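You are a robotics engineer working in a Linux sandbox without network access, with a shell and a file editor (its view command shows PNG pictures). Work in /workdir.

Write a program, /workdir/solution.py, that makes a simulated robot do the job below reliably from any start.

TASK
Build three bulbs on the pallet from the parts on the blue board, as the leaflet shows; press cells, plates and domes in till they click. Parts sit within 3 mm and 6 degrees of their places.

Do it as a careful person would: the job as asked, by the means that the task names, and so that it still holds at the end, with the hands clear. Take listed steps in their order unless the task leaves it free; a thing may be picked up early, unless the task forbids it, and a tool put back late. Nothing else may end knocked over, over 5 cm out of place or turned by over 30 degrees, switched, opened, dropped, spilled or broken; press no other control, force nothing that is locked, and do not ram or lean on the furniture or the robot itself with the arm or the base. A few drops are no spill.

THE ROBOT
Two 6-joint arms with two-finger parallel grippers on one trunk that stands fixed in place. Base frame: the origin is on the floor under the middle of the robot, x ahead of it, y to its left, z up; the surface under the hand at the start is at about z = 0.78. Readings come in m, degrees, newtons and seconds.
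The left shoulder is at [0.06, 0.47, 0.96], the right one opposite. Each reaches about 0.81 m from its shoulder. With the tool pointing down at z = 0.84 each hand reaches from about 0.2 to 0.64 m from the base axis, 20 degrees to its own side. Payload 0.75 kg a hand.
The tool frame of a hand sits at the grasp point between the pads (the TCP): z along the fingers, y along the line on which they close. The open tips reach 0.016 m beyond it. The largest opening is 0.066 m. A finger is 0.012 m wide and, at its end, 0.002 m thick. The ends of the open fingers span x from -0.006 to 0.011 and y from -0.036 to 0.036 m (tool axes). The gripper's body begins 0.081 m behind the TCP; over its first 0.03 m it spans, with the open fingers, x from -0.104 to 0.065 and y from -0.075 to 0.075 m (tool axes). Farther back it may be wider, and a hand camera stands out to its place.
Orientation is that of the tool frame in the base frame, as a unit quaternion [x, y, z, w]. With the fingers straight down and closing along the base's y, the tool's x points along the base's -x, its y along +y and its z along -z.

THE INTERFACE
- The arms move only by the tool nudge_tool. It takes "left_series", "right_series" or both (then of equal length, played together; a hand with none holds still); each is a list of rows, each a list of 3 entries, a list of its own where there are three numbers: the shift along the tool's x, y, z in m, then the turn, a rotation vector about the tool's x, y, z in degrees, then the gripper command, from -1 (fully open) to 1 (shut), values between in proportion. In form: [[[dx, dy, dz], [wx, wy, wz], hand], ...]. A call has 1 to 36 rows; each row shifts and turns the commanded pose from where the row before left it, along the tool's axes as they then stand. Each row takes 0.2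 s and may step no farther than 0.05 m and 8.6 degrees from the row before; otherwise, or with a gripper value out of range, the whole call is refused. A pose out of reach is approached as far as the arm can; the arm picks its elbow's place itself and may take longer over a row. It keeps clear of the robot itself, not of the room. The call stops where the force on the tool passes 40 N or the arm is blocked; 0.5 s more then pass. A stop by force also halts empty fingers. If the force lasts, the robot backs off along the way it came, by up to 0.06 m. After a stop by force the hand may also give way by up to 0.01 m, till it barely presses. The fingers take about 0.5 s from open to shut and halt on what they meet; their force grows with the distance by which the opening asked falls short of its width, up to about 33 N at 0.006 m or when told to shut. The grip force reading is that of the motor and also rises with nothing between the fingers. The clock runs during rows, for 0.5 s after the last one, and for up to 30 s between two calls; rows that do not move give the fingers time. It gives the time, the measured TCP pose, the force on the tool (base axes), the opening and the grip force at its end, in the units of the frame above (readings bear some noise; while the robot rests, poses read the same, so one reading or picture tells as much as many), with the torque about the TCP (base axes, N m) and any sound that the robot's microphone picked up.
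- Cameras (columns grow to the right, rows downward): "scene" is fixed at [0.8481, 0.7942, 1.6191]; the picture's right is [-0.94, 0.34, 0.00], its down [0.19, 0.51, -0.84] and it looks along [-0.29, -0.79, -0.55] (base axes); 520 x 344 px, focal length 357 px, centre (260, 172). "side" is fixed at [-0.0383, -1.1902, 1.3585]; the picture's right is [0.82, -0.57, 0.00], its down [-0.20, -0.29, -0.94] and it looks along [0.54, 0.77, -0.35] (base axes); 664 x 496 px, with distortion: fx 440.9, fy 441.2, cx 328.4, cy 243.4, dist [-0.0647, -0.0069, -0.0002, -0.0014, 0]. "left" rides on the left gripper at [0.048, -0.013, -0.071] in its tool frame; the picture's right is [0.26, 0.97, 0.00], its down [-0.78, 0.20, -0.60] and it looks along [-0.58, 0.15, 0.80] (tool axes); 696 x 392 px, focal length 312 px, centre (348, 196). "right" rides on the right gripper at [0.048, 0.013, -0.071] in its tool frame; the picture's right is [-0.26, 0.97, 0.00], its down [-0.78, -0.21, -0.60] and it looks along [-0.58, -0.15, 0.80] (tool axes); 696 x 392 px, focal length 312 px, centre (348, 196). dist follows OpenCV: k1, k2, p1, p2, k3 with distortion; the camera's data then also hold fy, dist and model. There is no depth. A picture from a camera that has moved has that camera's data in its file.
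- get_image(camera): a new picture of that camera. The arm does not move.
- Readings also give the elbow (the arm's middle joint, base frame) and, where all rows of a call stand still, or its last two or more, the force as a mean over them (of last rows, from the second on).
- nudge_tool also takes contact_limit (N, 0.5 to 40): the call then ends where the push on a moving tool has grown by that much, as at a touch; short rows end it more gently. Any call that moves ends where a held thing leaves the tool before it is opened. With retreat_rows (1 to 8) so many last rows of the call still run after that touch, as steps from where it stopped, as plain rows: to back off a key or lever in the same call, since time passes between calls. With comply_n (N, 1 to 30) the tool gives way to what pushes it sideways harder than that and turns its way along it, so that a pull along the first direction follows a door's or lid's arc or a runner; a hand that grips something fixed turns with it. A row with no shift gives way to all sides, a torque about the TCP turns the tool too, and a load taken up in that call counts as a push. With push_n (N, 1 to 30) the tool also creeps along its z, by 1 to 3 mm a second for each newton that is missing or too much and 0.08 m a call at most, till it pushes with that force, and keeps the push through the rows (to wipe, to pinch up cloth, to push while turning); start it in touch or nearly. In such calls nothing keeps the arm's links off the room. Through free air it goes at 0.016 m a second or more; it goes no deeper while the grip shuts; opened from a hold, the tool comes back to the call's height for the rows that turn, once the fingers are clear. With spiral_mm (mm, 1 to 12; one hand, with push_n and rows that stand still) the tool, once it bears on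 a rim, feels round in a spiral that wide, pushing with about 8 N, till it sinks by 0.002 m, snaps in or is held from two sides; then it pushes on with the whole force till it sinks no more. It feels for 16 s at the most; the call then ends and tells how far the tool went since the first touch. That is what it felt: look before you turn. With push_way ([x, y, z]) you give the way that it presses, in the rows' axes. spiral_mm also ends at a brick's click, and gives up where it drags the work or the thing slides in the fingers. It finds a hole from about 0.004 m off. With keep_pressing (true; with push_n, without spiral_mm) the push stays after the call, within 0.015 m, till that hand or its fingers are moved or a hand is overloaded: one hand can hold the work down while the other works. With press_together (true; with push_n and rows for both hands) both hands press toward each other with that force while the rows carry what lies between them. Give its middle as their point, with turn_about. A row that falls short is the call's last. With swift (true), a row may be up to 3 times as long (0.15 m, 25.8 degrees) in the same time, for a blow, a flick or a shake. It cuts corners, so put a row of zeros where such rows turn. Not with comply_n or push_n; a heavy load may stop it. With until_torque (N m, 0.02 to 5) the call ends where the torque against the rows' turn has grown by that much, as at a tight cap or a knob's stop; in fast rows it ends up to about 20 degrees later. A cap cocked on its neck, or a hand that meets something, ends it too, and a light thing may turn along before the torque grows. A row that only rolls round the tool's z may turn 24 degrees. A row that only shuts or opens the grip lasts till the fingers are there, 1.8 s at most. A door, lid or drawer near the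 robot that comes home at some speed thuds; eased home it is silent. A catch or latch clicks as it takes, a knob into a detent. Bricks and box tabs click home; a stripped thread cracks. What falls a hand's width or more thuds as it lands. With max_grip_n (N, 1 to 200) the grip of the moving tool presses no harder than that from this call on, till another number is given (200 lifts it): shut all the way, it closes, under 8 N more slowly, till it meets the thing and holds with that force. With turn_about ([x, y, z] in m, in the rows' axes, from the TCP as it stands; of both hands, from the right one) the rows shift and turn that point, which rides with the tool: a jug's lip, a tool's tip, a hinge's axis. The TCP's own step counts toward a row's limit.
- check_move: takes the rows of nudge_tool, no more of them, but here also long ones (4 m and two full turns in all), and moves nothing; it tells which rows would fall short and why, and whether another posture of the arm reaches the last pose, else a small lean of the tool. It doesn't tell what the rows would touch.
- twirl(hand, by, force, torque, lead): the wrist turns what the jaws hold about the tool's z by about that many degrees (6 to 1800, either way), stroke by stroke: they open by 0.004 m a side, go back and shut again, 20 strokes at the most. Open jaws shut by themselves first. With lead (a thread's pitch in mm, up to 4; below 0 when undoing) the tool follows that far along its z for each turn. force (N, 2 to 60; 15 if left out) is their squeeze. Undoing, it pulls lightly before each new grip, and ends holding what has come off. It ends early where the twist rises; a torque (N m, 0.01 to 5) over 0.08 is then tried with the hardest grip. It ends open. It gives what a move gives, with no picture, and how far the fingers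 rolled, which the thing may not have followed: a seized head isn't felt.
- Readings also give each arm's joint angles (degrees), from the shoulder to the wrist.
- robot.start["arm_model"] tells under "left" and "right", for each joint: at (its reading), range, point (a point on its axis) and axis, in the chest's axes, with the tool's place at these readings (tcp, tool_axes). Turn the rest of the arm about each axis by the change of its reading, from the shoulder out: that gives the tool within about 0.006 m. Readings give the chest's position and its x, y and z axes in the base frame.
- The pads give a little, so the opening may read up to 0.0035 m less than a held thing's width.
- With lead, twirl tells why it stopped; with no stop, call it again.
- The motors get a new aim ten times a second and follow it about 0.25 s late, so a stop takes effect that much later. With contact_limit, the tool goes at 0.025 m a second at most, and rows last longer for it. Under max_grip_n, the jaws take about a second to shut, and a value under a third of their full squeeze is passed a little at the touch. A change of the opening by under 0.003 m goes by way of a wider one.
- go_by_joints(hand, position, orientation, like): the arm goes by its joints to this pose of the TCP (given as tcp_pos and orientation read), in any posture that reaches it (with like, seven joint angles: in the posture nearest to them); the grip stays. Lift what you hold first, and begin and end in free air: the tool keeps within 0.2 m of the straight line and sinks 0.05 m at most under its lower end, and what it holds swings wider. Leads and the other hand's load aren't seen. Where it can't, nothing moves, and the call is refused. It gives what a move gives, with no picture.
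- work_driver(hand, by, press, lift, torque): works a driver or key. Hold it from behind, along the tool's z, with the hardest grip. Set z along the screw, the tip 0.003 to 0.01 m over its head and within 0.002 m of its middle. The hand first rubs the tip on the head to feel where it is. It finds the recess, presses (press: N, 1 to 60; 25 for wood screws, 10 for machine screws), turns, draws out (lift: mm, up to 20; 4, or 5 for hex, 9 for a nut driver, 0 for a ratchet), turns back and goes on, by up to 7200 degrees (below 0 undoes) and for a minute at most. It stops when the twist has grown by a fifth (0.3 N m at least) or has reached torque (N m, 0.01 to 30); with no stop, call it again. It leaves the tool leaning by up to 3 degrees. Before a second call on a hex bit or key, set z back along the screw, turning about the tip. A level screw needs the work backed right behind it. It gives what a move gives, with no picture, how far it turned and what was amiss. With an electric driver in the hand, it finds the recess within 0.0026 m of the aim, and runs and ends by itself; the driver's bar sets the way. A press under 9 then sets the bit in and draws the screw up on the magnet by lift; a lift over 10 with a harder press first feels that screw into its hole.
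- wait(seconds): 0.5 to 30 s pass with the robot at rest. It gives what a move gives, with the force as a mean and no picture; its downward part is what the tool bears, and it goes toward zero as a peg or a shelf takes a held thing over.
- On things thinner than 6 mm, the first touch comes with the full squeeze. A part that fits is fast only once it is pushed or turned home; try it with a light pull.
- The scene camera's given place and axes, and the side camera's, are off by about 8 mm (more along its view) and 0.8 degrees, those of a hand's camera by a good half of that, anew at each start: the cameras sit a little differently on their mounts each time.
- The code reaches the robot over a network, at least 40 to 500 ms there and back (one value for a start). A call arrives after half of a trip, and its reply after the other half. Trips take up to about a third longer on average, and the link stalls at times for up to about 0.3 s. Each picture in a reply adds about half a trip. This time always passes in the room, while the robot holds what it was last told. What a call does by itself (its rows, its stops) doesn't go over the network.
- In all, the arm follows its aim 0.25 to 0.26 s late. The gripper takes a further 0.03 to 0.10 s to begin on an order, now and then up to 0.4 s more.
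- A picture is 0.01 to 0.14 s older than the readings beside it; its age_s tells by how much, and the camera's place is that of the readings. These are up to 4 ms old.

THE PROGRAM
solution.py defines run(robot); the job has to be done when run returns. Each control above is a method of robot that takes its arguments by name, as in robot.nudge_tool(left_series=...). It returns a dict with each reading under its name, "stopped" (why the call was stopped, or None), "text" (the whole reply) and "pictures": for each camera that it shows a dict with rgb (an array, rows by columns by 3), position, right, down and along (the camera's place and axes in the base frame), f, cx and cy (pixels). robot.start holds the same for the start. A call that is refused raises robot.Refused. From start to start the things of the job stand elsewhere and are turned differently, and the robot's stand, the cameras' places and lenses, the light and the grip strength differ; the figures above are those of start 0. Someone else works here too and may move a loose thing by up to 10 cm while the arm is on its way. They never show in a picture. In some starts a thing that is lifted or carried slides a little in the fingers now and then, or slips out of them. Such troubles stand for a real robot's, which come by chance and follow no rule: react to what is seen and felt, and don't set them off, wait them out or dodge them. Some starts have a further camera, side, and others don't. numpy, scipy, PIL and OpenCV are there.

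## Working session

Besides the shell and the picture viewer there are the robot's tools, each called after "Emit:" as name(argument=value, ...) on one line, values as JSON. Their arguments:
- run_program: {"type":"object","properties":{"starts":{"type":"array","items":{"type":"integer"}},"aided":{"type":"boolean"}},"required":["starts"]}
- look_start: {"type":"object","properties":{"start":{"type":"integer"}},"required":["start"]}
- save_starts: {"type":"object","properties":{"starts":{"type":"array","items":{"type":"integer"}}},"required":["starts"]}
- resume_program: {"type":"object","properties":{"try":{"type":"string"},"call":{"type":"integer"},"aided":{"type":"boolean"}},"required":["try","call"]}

Start 0 reads:
t: 0.0
left_tcp_pos: [0.2623, 0.1241, 1.0754]
left_orientation: [0.001, 1.0, 0.009, -0.005]
left_ft_force: [0.5, -0.7, -0.4]
left_torque: [-0.03, -0.01, 0.02]
left_opening: 0.066
left_finger_force: 0.0
left_joint angles: [59.7, 9.1, 0.0, 75.4, 0.0, 96.6, 59.5]
left_elbow: [0.1141, 0.3781, 1.247]
right_tcp_pos: [0.3085, -0.1743, 1.096]
right_orientation: [-0.002, 1.0, -0.009, -0.006]
right_ft_force: [0.6, 0.0, -0.1]
right_torque: [0.0, 0.03, 0.0]
right_opening: 0.066
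right_finger_force: 0.1
right_joint angles: [50.0, 6.6, 0.0, 74.8, 0.0, 99.8, 49.7]
right_elbow: [0.1199, -0.398, 1.251]
chest position: [0.0002, 0.0001, 0.96]
chest axes: [[1.0, -0.0002, 0.0], [0.0002, 1.0, 0.0], [0.0, 0.0, 1.0]]
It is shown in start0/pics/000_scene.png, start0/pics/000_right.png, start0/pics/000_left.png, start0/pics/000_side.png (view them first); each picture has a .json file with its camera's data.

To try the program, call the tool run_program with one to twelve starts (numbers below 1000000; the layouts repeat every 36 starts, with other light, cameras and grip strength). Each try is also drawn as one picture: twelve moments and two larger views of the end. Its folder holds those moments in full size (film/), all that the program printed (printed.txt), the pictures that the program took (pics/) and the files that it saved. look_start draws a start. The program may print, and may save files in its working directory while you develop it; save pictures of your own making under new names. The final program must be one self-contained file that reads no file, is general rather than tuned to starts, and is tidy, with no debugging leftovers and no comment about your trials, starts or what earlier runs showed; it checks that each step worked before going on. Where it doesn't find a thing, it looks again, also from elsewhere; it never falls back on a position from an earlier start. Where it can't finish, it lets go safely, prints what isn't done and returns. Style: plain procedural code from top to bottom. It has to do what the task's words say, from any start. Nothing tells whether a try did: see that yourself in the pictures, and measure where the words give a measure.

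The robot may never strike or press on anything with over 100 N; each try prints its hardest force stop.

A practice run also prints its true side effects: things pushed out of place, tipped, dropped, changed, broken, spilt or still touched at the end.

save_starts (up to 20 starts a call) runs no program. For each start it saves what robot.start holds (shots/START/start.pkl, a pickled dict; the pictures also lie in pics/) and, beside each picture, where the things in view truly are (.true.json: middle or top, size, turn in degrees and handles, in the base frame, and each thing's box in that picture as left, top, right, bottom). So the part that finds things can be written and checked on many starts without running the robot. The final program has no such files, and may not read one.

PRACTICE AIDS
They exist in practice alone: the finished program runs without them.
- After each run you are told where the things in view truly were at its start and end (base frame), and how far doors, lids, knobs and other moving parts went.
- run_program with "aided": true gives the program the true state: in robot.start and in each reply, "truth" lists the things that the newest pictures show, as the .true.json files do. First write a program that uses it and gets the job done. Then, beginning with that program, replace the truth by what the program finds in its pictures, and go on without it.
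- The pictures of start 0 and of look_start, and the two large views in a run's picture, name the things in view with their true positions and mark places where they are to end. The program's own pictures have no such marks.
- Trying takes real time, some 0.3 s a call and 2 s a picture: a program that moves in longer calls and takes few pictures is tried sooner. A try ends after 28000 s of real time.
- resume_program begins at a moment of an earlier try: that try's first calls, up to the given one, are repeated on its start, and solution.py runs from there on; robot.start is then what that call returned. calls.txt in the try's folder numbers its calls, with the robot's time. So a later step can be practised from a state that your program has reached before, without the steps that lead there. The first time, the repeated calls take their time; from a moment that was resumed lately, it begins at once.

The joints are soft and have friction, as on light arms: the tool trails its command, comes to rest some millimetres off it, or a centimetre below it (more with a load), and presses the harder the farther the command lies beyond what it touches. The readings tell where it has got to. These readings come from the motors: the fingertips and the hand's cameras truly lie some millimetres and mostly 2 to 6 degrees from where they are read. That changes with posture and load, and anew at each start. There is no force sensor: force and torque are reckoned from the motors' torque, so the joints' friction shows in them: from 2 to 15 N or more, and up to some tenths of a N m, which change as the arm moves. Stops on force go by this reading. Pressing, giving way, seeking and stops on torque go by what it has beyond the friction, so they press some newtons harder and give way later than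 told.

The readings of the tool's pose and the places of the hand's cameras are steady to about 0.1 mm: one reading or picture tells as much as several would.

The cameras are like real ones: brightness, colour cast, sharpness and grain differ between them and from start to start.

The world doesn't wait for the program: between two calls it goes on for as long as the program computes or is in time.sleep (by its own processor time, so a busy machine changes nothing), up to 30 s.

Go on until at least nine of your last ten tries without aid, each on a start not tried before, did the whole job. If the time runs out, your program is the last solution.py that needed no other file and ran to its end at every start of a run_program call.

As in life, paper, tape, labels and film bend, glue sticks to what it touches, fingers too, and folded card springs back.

```bash
cd /workdir; ls -laR . | head -50; nproc; free -g; python3 -c "import cv2, numpy, scipy; print(cv2.__version__, numpy.__version__, scipy.__version__)"; for f in start0/pics/*.json; do echo $f; cat $f; echo; done
```

```text
.:
total 16
drwxr-xr-x  4 agent agent 4096 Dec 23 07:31 .
drwxr-xr-x 22 root  root  4096 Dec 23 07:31 ..
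drwxr-xr-x  2 agent agent 4096 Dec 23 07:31 pics
drwxr-xr-x  3 agent agent 4096 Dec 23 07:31 start0

./pics:
total 8
drwxr-xr-x 2 agent agent 4096 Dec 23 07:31 .
drwxr-xr-x 4 agent agent 4096 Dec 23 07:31 ..

./start0:
total 12
drwxr-xr-x 3 agent agent 4096 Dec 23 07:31 .
drwxr-xr-x 4 agent agent 4096 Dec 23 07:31 ..
drwxr-xr-x 2 agent agent 4096 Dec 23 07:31 pics

./start0/pics:
total 1768
drwxr-xr-x 2 agent agent   4096 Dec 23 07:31 .
drwxr-xr-x 3 agent agent   4096 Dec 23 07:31 ..
-rw-r--r-- 1 agent agent    198 Jan  1  1970 000_left.json
-rw-r--r-- 1 agent agent 442405 Jan  1  1970 000_left.png
-rw-r--r-- 1 agent agent    201 Jan  1  1970 000_right.json
-rw-r--r-- 1 agent agent 474684 Jan  1  1970 000_right.png
-rw-r--r-- 1 agent agent    197 Jan  1  1970 000_scene.json
-rw-r--r-- 1 agent agent 325252 Jan  1  1970 000_scene.png
-rw-r--r-- 1 agent agent    280 Jan  1  1970 000_side.json
-rw-r--r-- 1 agent agent 533850 Jan  1  1970 000_side.png
2
               total        used        free      shared  buff/cache   available
Mem:               3           0           3           0           0           3
Swap:              0           0           0
4.12.0 2.3.5 1.16.1
start0/pics/000_left.json
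{"position": [0.2155, 0.1096, 1.1459], "right": [-0.2529, 0.9674, 0.0191], "down": [0.7821, 0.1926, 0.5927], "along": [0.5696, 0.1648, -0.8052], "f": 312.2, "cx": 348.0, "cy": 196.0, "age_s": 0.034}
start0/pics/000_right.json
{"position": [0.2618, -0.1612, 1.1666], "right": [0.2534, 0.9672, -0.0197], "down": [0.7834, -0.1932, 0.5907], "along": [0.5676, -0.1651, -0.8066], "f": 312.2, "cx": 348.0, "cy": 196.0, "age_s": 0.037}
start0/pics/000_scene.json
{"position": [0.8481, 0.7942, 1.6191], "right": [-0.9392, 0.3434, 0.0], "down": [0.1874, 0.5125, -0.838], "along": [-0.2878, -0.7871, -0.5456], "f": 357.4, "cx": 260.0, "cy": 172.0, "age_s": 0.032}
start0/pics/000_side.json
{"position": [-0.0383, -1.1902, 1.3585], "right": [0.8213, -0.5704, 0.0], "down": [-0.1981, -0.2852, -0.9378], "along": [0.535, 0.7702, -0.3472], "f": 440.9, "cx": 328.4, "cy": 243.4, "fy": 441.2, "dist": [-0.0647, -0.0069, -0.0002, -0.0014, 0], "model": "radial", "age_s": 0.044}
```

View /workdir/start0/pics/000_scene.png

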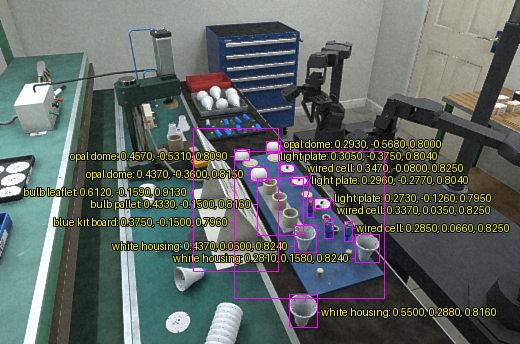

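View /workdir/start0/pics/000_right.png

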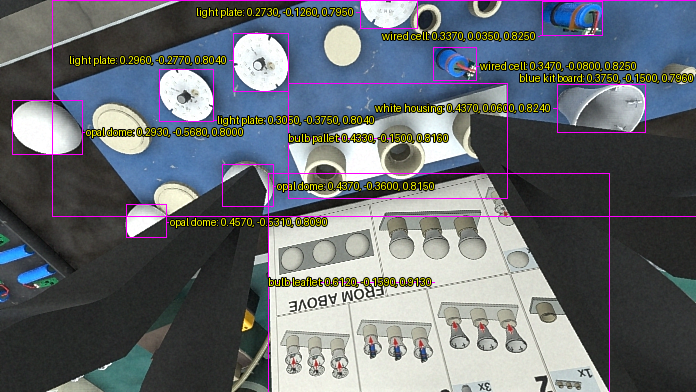

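View /workdir/start0/pics/000_left.png

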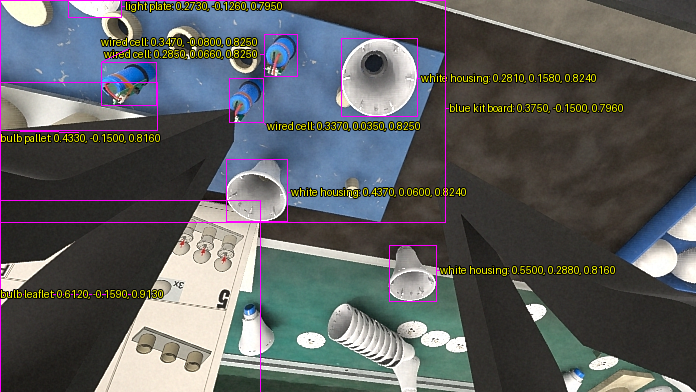

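View /workdir/start0/pics/000_side.png

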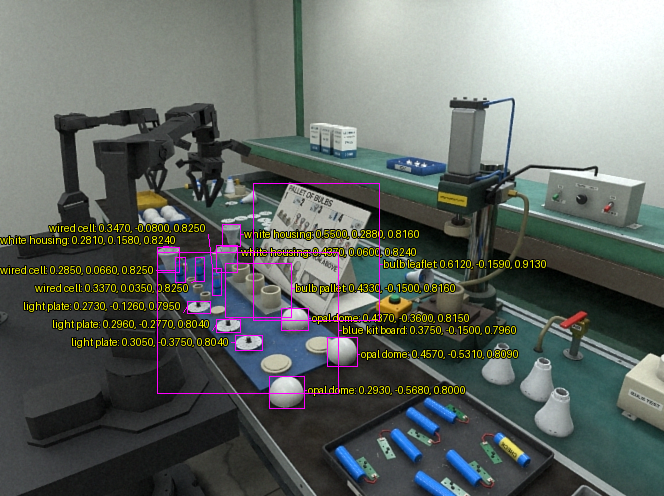

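Emit:
save_starts(starts=[0,1,2,3,4,5,6,7,8,9,10,11,12,13,14,15,16,17])

```text
shots/0: start.pkl, pics/000_scene.true.json, pics/000_right.true.json, pics/000_left.true.json, pics/000_side.true.json
shots/1: start.pkl, pics/000_scene.true.json, pics/000_right.true.json, pics/000_left.true.json, pics/000_side.true.json
shots/2: start.pkl, pics/000_scene.true.json, pics/000_right.true.json, pics/000_left.true.json, pics/000_side.true.json
shots/3: start.pkl, pics/000_scene.true.json, pics/000_right.true.json, pics/000_left.true.json, pics/000_side.true.json
shots/4: start.pkl, pics/000_scene.true.json, pics/000_right.true.json, pics/000_left.true.json, pics/000_side.true.json
shots/5: start.pkl, pics/000_scene.true.json, pics/000_right.true.json, pics/000_left.true.json, pics/000_side.true.json
shots/6: start.pkl, pics/000_scene.true.json, pics/000_right.true.json, pics/000_left.true.json, pics/000_side.true.json
shots/7: start.pkl, pics/000_scene.true.json, pics/000_right.true.json, pics/000_left.true.json, pics/000_side.true.json
shots/8: start.pkl, pics/000_scene.true.json, pics/000_right.true.json, pics/000_left.true.json, pics/000_side.true.json
shots/9: start.pkl, pics/000_scene.true.json, pics/000_right.true.json, pics/000_left.true.json, pics/000_side.true.json
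shots/10: start.pkl, pics/000_scene.true.json, pics/000_right.true.json, pics/000_left.true.json, pics/000_side.true.json
shots/11: start.pkl, pics/000_scene.true.json, pics/000_right.true.json, pics/000_left.true.json, pics/000_side.true.json
shots/12: start.pkl, pics/000_scene.true.json, pics/000_right.true.json, pics/000_left.true.json, pics/000_side.true.json
shots/13: start.pkl, pics/000_scene.true.json, pics/000_right.true.json, pics/000_left.true.json, pics/000_side.true.json
shots/14: start.pkl, pics/000_scene.true.json, pics/000_right.true.json, pics/000_left.true.json, pics/000_side.true.json
shots/15: start.pkl, pics/000_scene.true.json, pics/000_right.true.json, pics/000_left.true.json, pics/000_side.true.json
shots/16: start.pkl, pics/000_scene.true.json, pics/000_right.true.json, pics/000_left.true.json, pics/000_side.true.json
shots/17: start.pkl, pics/000_scene.true.json, pics/000_right.true.json, pics/000_left.true.json, pics/000_side.true.json
```

Emit:
look_start(start=1)

```text
t: 0.0
left_tcp_pos: [0.3664, 0.2012, 1.0426]
left_orientation: [0.002, 1.0, 0.007, -0.008]
left_ft_force: [-0.6, -0.6, -0.5]
left_torque: [-0.02, -0.03, 0.0]
left_opening: 0.066
left_finger_force: 0.1
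left_joint angles: [41.2, 10.2, 0.0, 80.3, 0.0, 90.8, 41.0]
left_elbow: [0.144, 0.3961, 1.2451]
right_tcp_pos: [0.2777, -0.0787, 1.0664]
right_orientation: [-0.002, 1.0, -0.01, -0.006]
right_ft_force: [-0.3, -0.2, 0.3]
right_torque: [-0.01, 0.0, 0.02]
right_opening: 0.066
right_finger_force: 0.1
right_joint angles: [60.9, 19.3, 0.0, 62.5, 0.1, 99.5, 60.6]
right_elbow: [0.1358, -0.3342, 1.2229]
chest position: [0.0, -0.0001, 0.96]
chest axes: [[1.0, -0.0002, 0.0], [0.0002, 1.0, 0.0], [0.0, 0.0, 1.0]]
pictures: runs/002_start1/pics/000_scene.png, runs/002_start1/pics/000_right.png, runs/002_start1/pics/000_left.png, runs/002_start1/pics/000_side.png
```

```bash
cd /workdir; ls . runs shots shots/0 shots/0/pics; cat shots/0/pics/000_scene.true.json; python3 -c "
import pickle
s=pickle.load(open('shots/0/start.pkl','rb'))
for k,v in s.items():
    if k=='pictures':
        for c,p in v.items(): print(c,{a:(b if a!='rgb' else b.shape) for a,b in p.items()})
    else: print(k,repr(v))
"
```

```text
.:
pics
runs
shots
start0

runs:
002_start1

shots:
0
1
10
11
12
13
14
15
16
17
2
3
4
5
6
7
8
9

shots/0:
pics
start.pkl

shots/0/pics:
000_left.json
000_left.png
000_left.true.json
000_right.json
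000_right.png
000_right.true.json
000_scene.json
000_scene.png
000_scene.true.json
000_side.json
000_side.png
000_side.true.json
{"time_s": 0.0, "things": [{"name": "white housing", "centre": [0.437, 0.06, 0.824], "size": [0.067, 0.067, 0.072], "yaw": -90.0, "tilt": 0, "foot_top_z": [0.788, 0.86], "box": [294, 225, 316, 252]}, {"name": "white housing", "centre": [0.55, 0.288, 0.816], "size": [0.067, 0.067, 0.072], "yaw": -24.0, "tilt": 0, "foot_top_z": [0.78, 0.852], "box": [289, 294, 317, 327]}, {"name": "white housing", "centre": [0.281, 0.158, 0.824], "size": [0.067, 0.067, 0.072], "yaw": -33.0, "tilt": 0, "foot_top_z": [0.788, 0.86], "box": [355, 234, 379, 262]}, {"name": "wired cell", "centre": [0.337, 0.035, 0.825], "size": [0.025, 0.022, 0.074], "yaw": -16.0, "tilt": 0, "foot_top_z": [0.788, 0.861], "box": [324, 218, 333, 238]}, {"name": "light plate", "centre": [0.273, -0.126, 0.795], "size": [0.06, 0.06, 0.015], "yaw": 72.0, "tilt": 0, "foot_top_z": [0.788, 0.803], "box": [314, 198, 330, 209]}, {"name": "opal dome", "centre": [0.437, -0.36, 0.815], "size": [0.067, 0.067, 0.04], "yaw": -90.0, "tilt": 0, "foot_top_z": [0.795, 0.835], "box": [250, 167, 267, 181]}, {"name": "wired cell", "centre": [0.285, 0.066, 0.825], "size": [0.025, 0.022, 0.074], "yaw": -5.0, "tilt": 0, "foot_top_z": [0.788, 0.861], "box": [344, 221, 352, 241]}, {"name": "light plate", "centre": [0.296, -0.277, 0.804], "size": [0.06, 0.06, 0.015], "yaw": 16.0, "tilt": 0, "foot_top_z": [0.797, 0.812], "box": [291, 176, 307, 185]}, {"name": "opal dome", "centre": [0.457, -0.531, 0.809], "size": [0.067, 0.067, 0.04], "yaw": -35.0, "tilt": 19, "foot_top_z": [0.775, 0.843], "box": [234, 149, 249, 160]}, {"name": "wired cell", "centre": [0.347, -0.08, 0.825], "size": [0.025, 0.022, 0.074], "yaw": 59.0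, "tilt": 0, "foot_top_z": [0.788, 0.861], "box": [307, 199, 313, 217]}, {"name": "light plate", "centre": [0.305, -0.375, 0.804], "size": [0.06, 0.06, 0.015], "yaw": 50.0, "tilt": 0, "foot_top_z": [0.797, 0.812], "box": [280, 164, 294, 172]}, {"name": "opal dome", "centre": [0.293, -0.568, 0.8], "size": [0.067, 0.067, 0.04], "yaw": 93.0, "tilt": 0, "foot_top_z": [0.78, 0.82], "box": [266, 141, 280, 153]}, {"name": "bulb pallet", "centre": [0.433, -0.15, 0.816], "size": [0.27, 0.076, 0.056], "yaw": -90.0, "tilt": 0, "foot_top_z": [0.788, 0.844], "box": [257, 178, 303, 235]}, {"name": "blue kit board", "centre": [0.375, -0.15, 0.796], "size": [0.76, 0.24, 0.032], "yaw": -90.0, "tilt": 0, "foot_top_z": [0.78, 0.812], "box": [234, 151, 384, 298]}, {"name": "bulb leaflet", "centre": [0.612, -0.159, 0.913], "size": [0.42, 0.193, 0.265], "yaw": -91.0, "tilt": 0, "foot_top_z": [0.78, 1.046], "box": [193, 128, 278, 271]}]}stopped None
text 't: 0.0\nleft_tcp_pos: [0.2623, 0.1241, 1.0754]\nleft_orientation: [0.001, 1.0, 0.009, -0.005]\nleft_ft_force: [0.5, -0.7, -0.4]\nleft_torque: [-0.03, -0.01, 0.02]\nleft_opening: 0.066\nleft_finger_force: 0.0\nleft_joint angles: [59.7, 9.1, 0.0, 75.4, 0.0, 96.6, 59.5]\nleft_elbow: [0.1141, 0.3781, 1.247]\nright_tcp_pos: [0.3085, -0.1743, 1.096]\nright_orientation: [-0.002, 1.0, -0.009, -0.006]\nright_ft_force: [0.6, 0.0, -0.1]\nright_torque: [0.0, 0.03, 0.0]\nright_opening: 0.066\nright_finger_force: 0.1\nright_joint angles: [50.0, 6.6, 0.0, 74.8, 0.0, 99.8, 49.7]\nright_elbow: [0.1199, -0.398, 1.251]\nchest position: [0.0002, 0.0001, 0.96]\nchest axes: [[1.0, -0.0002, 0.0], [0.0002, 1.0, 0.0], [0.0, 0.0, 1.0]]'
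t 0.0
left_tcp_pos [0.2623, 0.1241, 1.0754]
left_orientation [0.001, 1.0, 0.009, -0.005]
left_ft_force [0.5, -0.7, -0.4]
left_torque [-0.03, -0.01, 0.02]
left_opening 0.066
left_finger_force 0.0
left_joint angles [59.7, 9.1, 0.0, 75.4, 0.0, 96.6, 59.5]
left_elbow [0.1141, 0.3781, 1.247]
right_tcp_pos [0.3085, -0.1743, 1.096]
right_orientation [-0.002, 1.0, -0.009, -0.006]
right_ft_force [0.6, 0.0, -0.1]
right_torque [0.0, 0.03, 0.0]
right_opening 0.066
right_finger_force 0.1
right_joint angles [50.0, 6.6, 0.0, 74.8, 0.0, 99.8, 49.7]
right_elbow [0.1199, -0.398, 1.251]
chest position [0.0002, 0.0001, 0.96]
chest axes [[1.0, -0.0002, 0.0], [0.0002, 1.0, 0.0], [0.0, 0.0, 1.0]]
scene {'position': array([0.8481, 0.7942, 1.6191]), 'right': array([-0.9392,  0.3434,  0.    ]), 'down': array([ 0.1874,  0.5125, -0.838 ]), 'along': array([-0.2878, -0.7871, -0.5456]), 'f': 357.4, 'cx': 260.0, 'cy': 172.0, 'age_s': 0.032, 'rgb': (344, 520, 3)}
right {'position': array([ 0.2618, -0.1612,  1.1666]), 'right': array([ 0.2534,  0.9672, -0.0197]), 'down': array([ 0.7834, -0.1932,  0.5907]), 'along': array([ 0.5676, -0.1651, -0.8066]), 'f': 312.2, 'cx': 348.0, 'cy': 196.0, 'age_s': 0.037, 'rgb': (392, 696, 3)}
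left {'position': array([0.2155, 0.1096, 1.1459]), 'right': array([-0.2529,  0.9674,  0.0191]), 'down': array([0.7821, 0.1926, 0.5927]), 'along': array([ 0.5696,  0.1648, -0.8052]), 'f': 312.2, 'cx': 348.0, 'cy': 196.0, 'age_s': 0.034, 'rgb': (392, 696, 3)}
side {'position': array([-0.0383, -1.1902,  1.3585]), 'right': array([ 0.8213, -0.5704,  0.    ]), 'down': array([-0.1981, -0.2852, -0.9378]), 'along': array([ 0.535 ,  0.7702, -0.3472]), 'f': 440.9, 'cx': 328.4, 'cy': 243.4, 'fy': 441.2, 'dist': array([-0.0647, -0.0069, -0.0002, -0.0014,  0.    ]), 'model': 'radial', 'age_s': 0.044, 'rgb': (496, 664, 3)}
arm_model {'left': {'at': [59.66, 9.12, 0.0, 75.44, 0.03, 96.63, 59.48], 'range': [[-175.0, 175.0], [-104.0, 70.0], [0.0, 0.0], [2.0, 178.0], [-175.0, 175.0], [-105.0, 126.0], [-175.0, 175.0]], 'point': [[0.06, 0.47, -0.048], [0.06, 0.47, 0.0], [0.06, 0.47, 0.0], [0.1137, 0.3782, 0.2868], [0.2143, 0.2064, 0.3057], [0.2646, 0.1205, 0.3152], [0.2634, 0.1223, 0.2105]], 'axis': [[0.0, 0.0, -1.0], [0.863, 0.5051, 0.0], [0.0, 0.0, 0.0], [0.863, 0.5051, 0.0], [-0.5029, 0.8592, -0.0947], [0.8631, 0.5051, -0.0006], [0.011, -0.0176, 0.9998]], 'slides': [False, False, False, False, False, False, False], 'tcp': [0.2625, 0.124, 0.1155], 'tool_axes': [[-0.9999, 0.0023, 0.0102], [0.0025, 0.9998, 0.0176], [-0.0102, 0.0176, -0.9998]]}, 'right': {'at': [49.99, 6.63, 0.0, 74.83, -0.02, 99.79, 49.75], 'range': [[-175.0, 175.0], [-104.0, 70.0], [0.0, 0.0], [2.0, 178.0], [-175.0, 175.0], [-105.0, 126.0], [-175.0, 175.0]], 'point': [[0.06, -0.47, -0.0481], [0.06, -0.47, 0.0], [0.06, -0.47, 0.0], [0.1203, -0.3982, 0.2911], [0.2475, -0.2467, 0.3208], [0.311, -0.171, 0.3357], [0.3096, -0.1727, 0.231]], 'axis': [[0.0, 0.0, 1.0], [-0.7659, 0.643, 0.0], [0.0, 0.0, 0.0], [-0.7659, 0.643, 0.0], [0.6358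, 0.7574, 0.1485], [-0.7659, 0.643, -0.0003], [-0.0138, -0.0169, -0.9998]], 'slides': [False, False, False, False, False, False, False], 'tcp': [0.3084, -0.1743, 0.136], 'tool_axes': [[-0.9999, -0.0032, 0.013], [-0.0034, 0.9999, -0.0168], [-0.013, -0.0169, -0.9998]]}}
```

View /workdir/runs/002_start1/pics/000_scene.png

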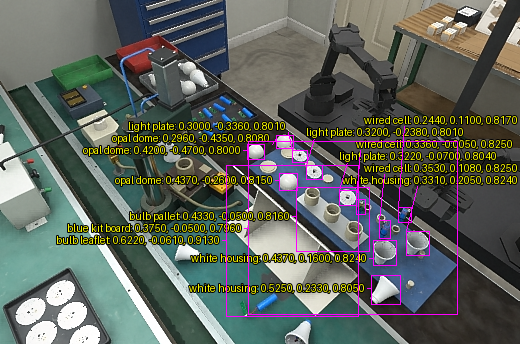

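View /workdir/runs/002_start1/pics/000_right.png

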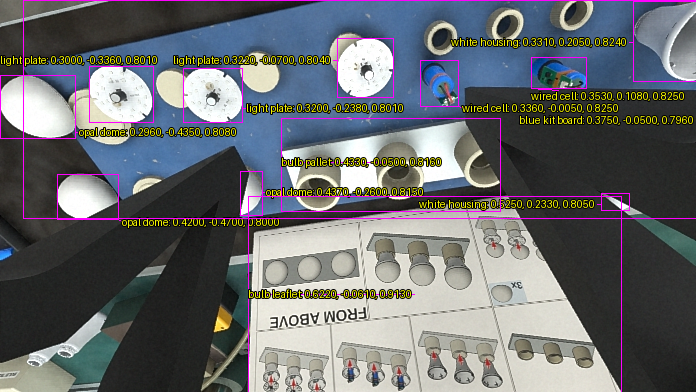

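Emit:
save_starts(starts=[18,19,20,21,22,23,24,25,26,27,28,29,30,31,32,33,34,35,36,37])

```text
shots/18: start.pkl, pics/000_scene.true.json, pics/000_right.true.json, pics/000_left.true.json, pics/000_side.true.json
shots/19: start.pkl, pics/000_scene.true.json, pics/000_right.true.json, pics/000_left.true.json, pics/000_side.true.json
shots/20: start.pkl, pics/000_scene.true.json, pics/000_right.true.json, pics/000_left.true.json, pics/000_side.true.json
shots/21: start.pkl, pics/000_scene.true.json, pics/000_right.true.json, pics/000_left.true.json, pics/000_side.true.json
shots/22: start.pkl, pics/000_scene.true.json, pics/000_right.true.json, pics/000_left.true.json, pics/000_side.true.json
shots/23: start.pkl, pics/000_scene.true.json, pics/000_right.true.json, pics/000_left.true.json, pics/000_side.true.json
shots/24: start.pkl, pics/000_scene.true.json, pics/000_right.true.json, pics/000_left.true.json, pics/000_side.true.json
shots/25: start.pkl, pics/000_scene.true.json, pics/000_right.true.json, pics/000_left.true.json, pics/000_side.true.json
shots/26: start.pkl, pics/000_scene.true.json, pics/000_right.true.json, pics/000_left.true.json, pics/000_side.true.json
shots/27: start.pkl, pics/000_scene.true.json, pics/000_right.true.json, pics/000_left.true.json, pics/000_side.true.json
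shots/28: start.pkl, pics/000_scene.true.json, pics/000_right.true.json, pics/000_left.true.json, pics/000_side.true.json
shots/29: start.pkl, pics/000_scene.true.json, pics/000_right.true.json, pics/000_left.true.json, pics/000_side.true.json
shots/30: start.pkl, pics/000_scene.true.json, pics/000_right.true.json, pics/000_left.true.json, pics/000_side.true.json
shots/31: start.pkl, pics/000_scene.true.json, pics/000_right.true.json, pics/000_left.true.json, pics/000_side.true.json
shots/32: start.pkl, pics/000_scene.true.json, pics/000_right.true.json, pics/000_left.true.json, pics/000_side.true.json
shots/33: start.pkl, pics/000_scene.true.json, pics/000_right.true.json, pics/000_left.true.json, pics/000_side.true.json
shots/34: start.pkl, pics/000_scene.true.json, pics/000_right.true.json, pics/000_left.true.json, pics/000_side.true.json
shots/35: start.pkl, pics/000_scene.true.json, pics/000_right.true.json, pics/000_left.true.json, pics/000_side.true.json
shots/36: start.pkl, pics/000_scene.true.json, pics/000_right.true.json, pics/000_left.true.json, pics/000_side.true.json
shots/37: start.pkl, pics/000_scene.true.json, pics/000_right.true.json, pics/000_left.true.json, pics/000_side.true.json
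```

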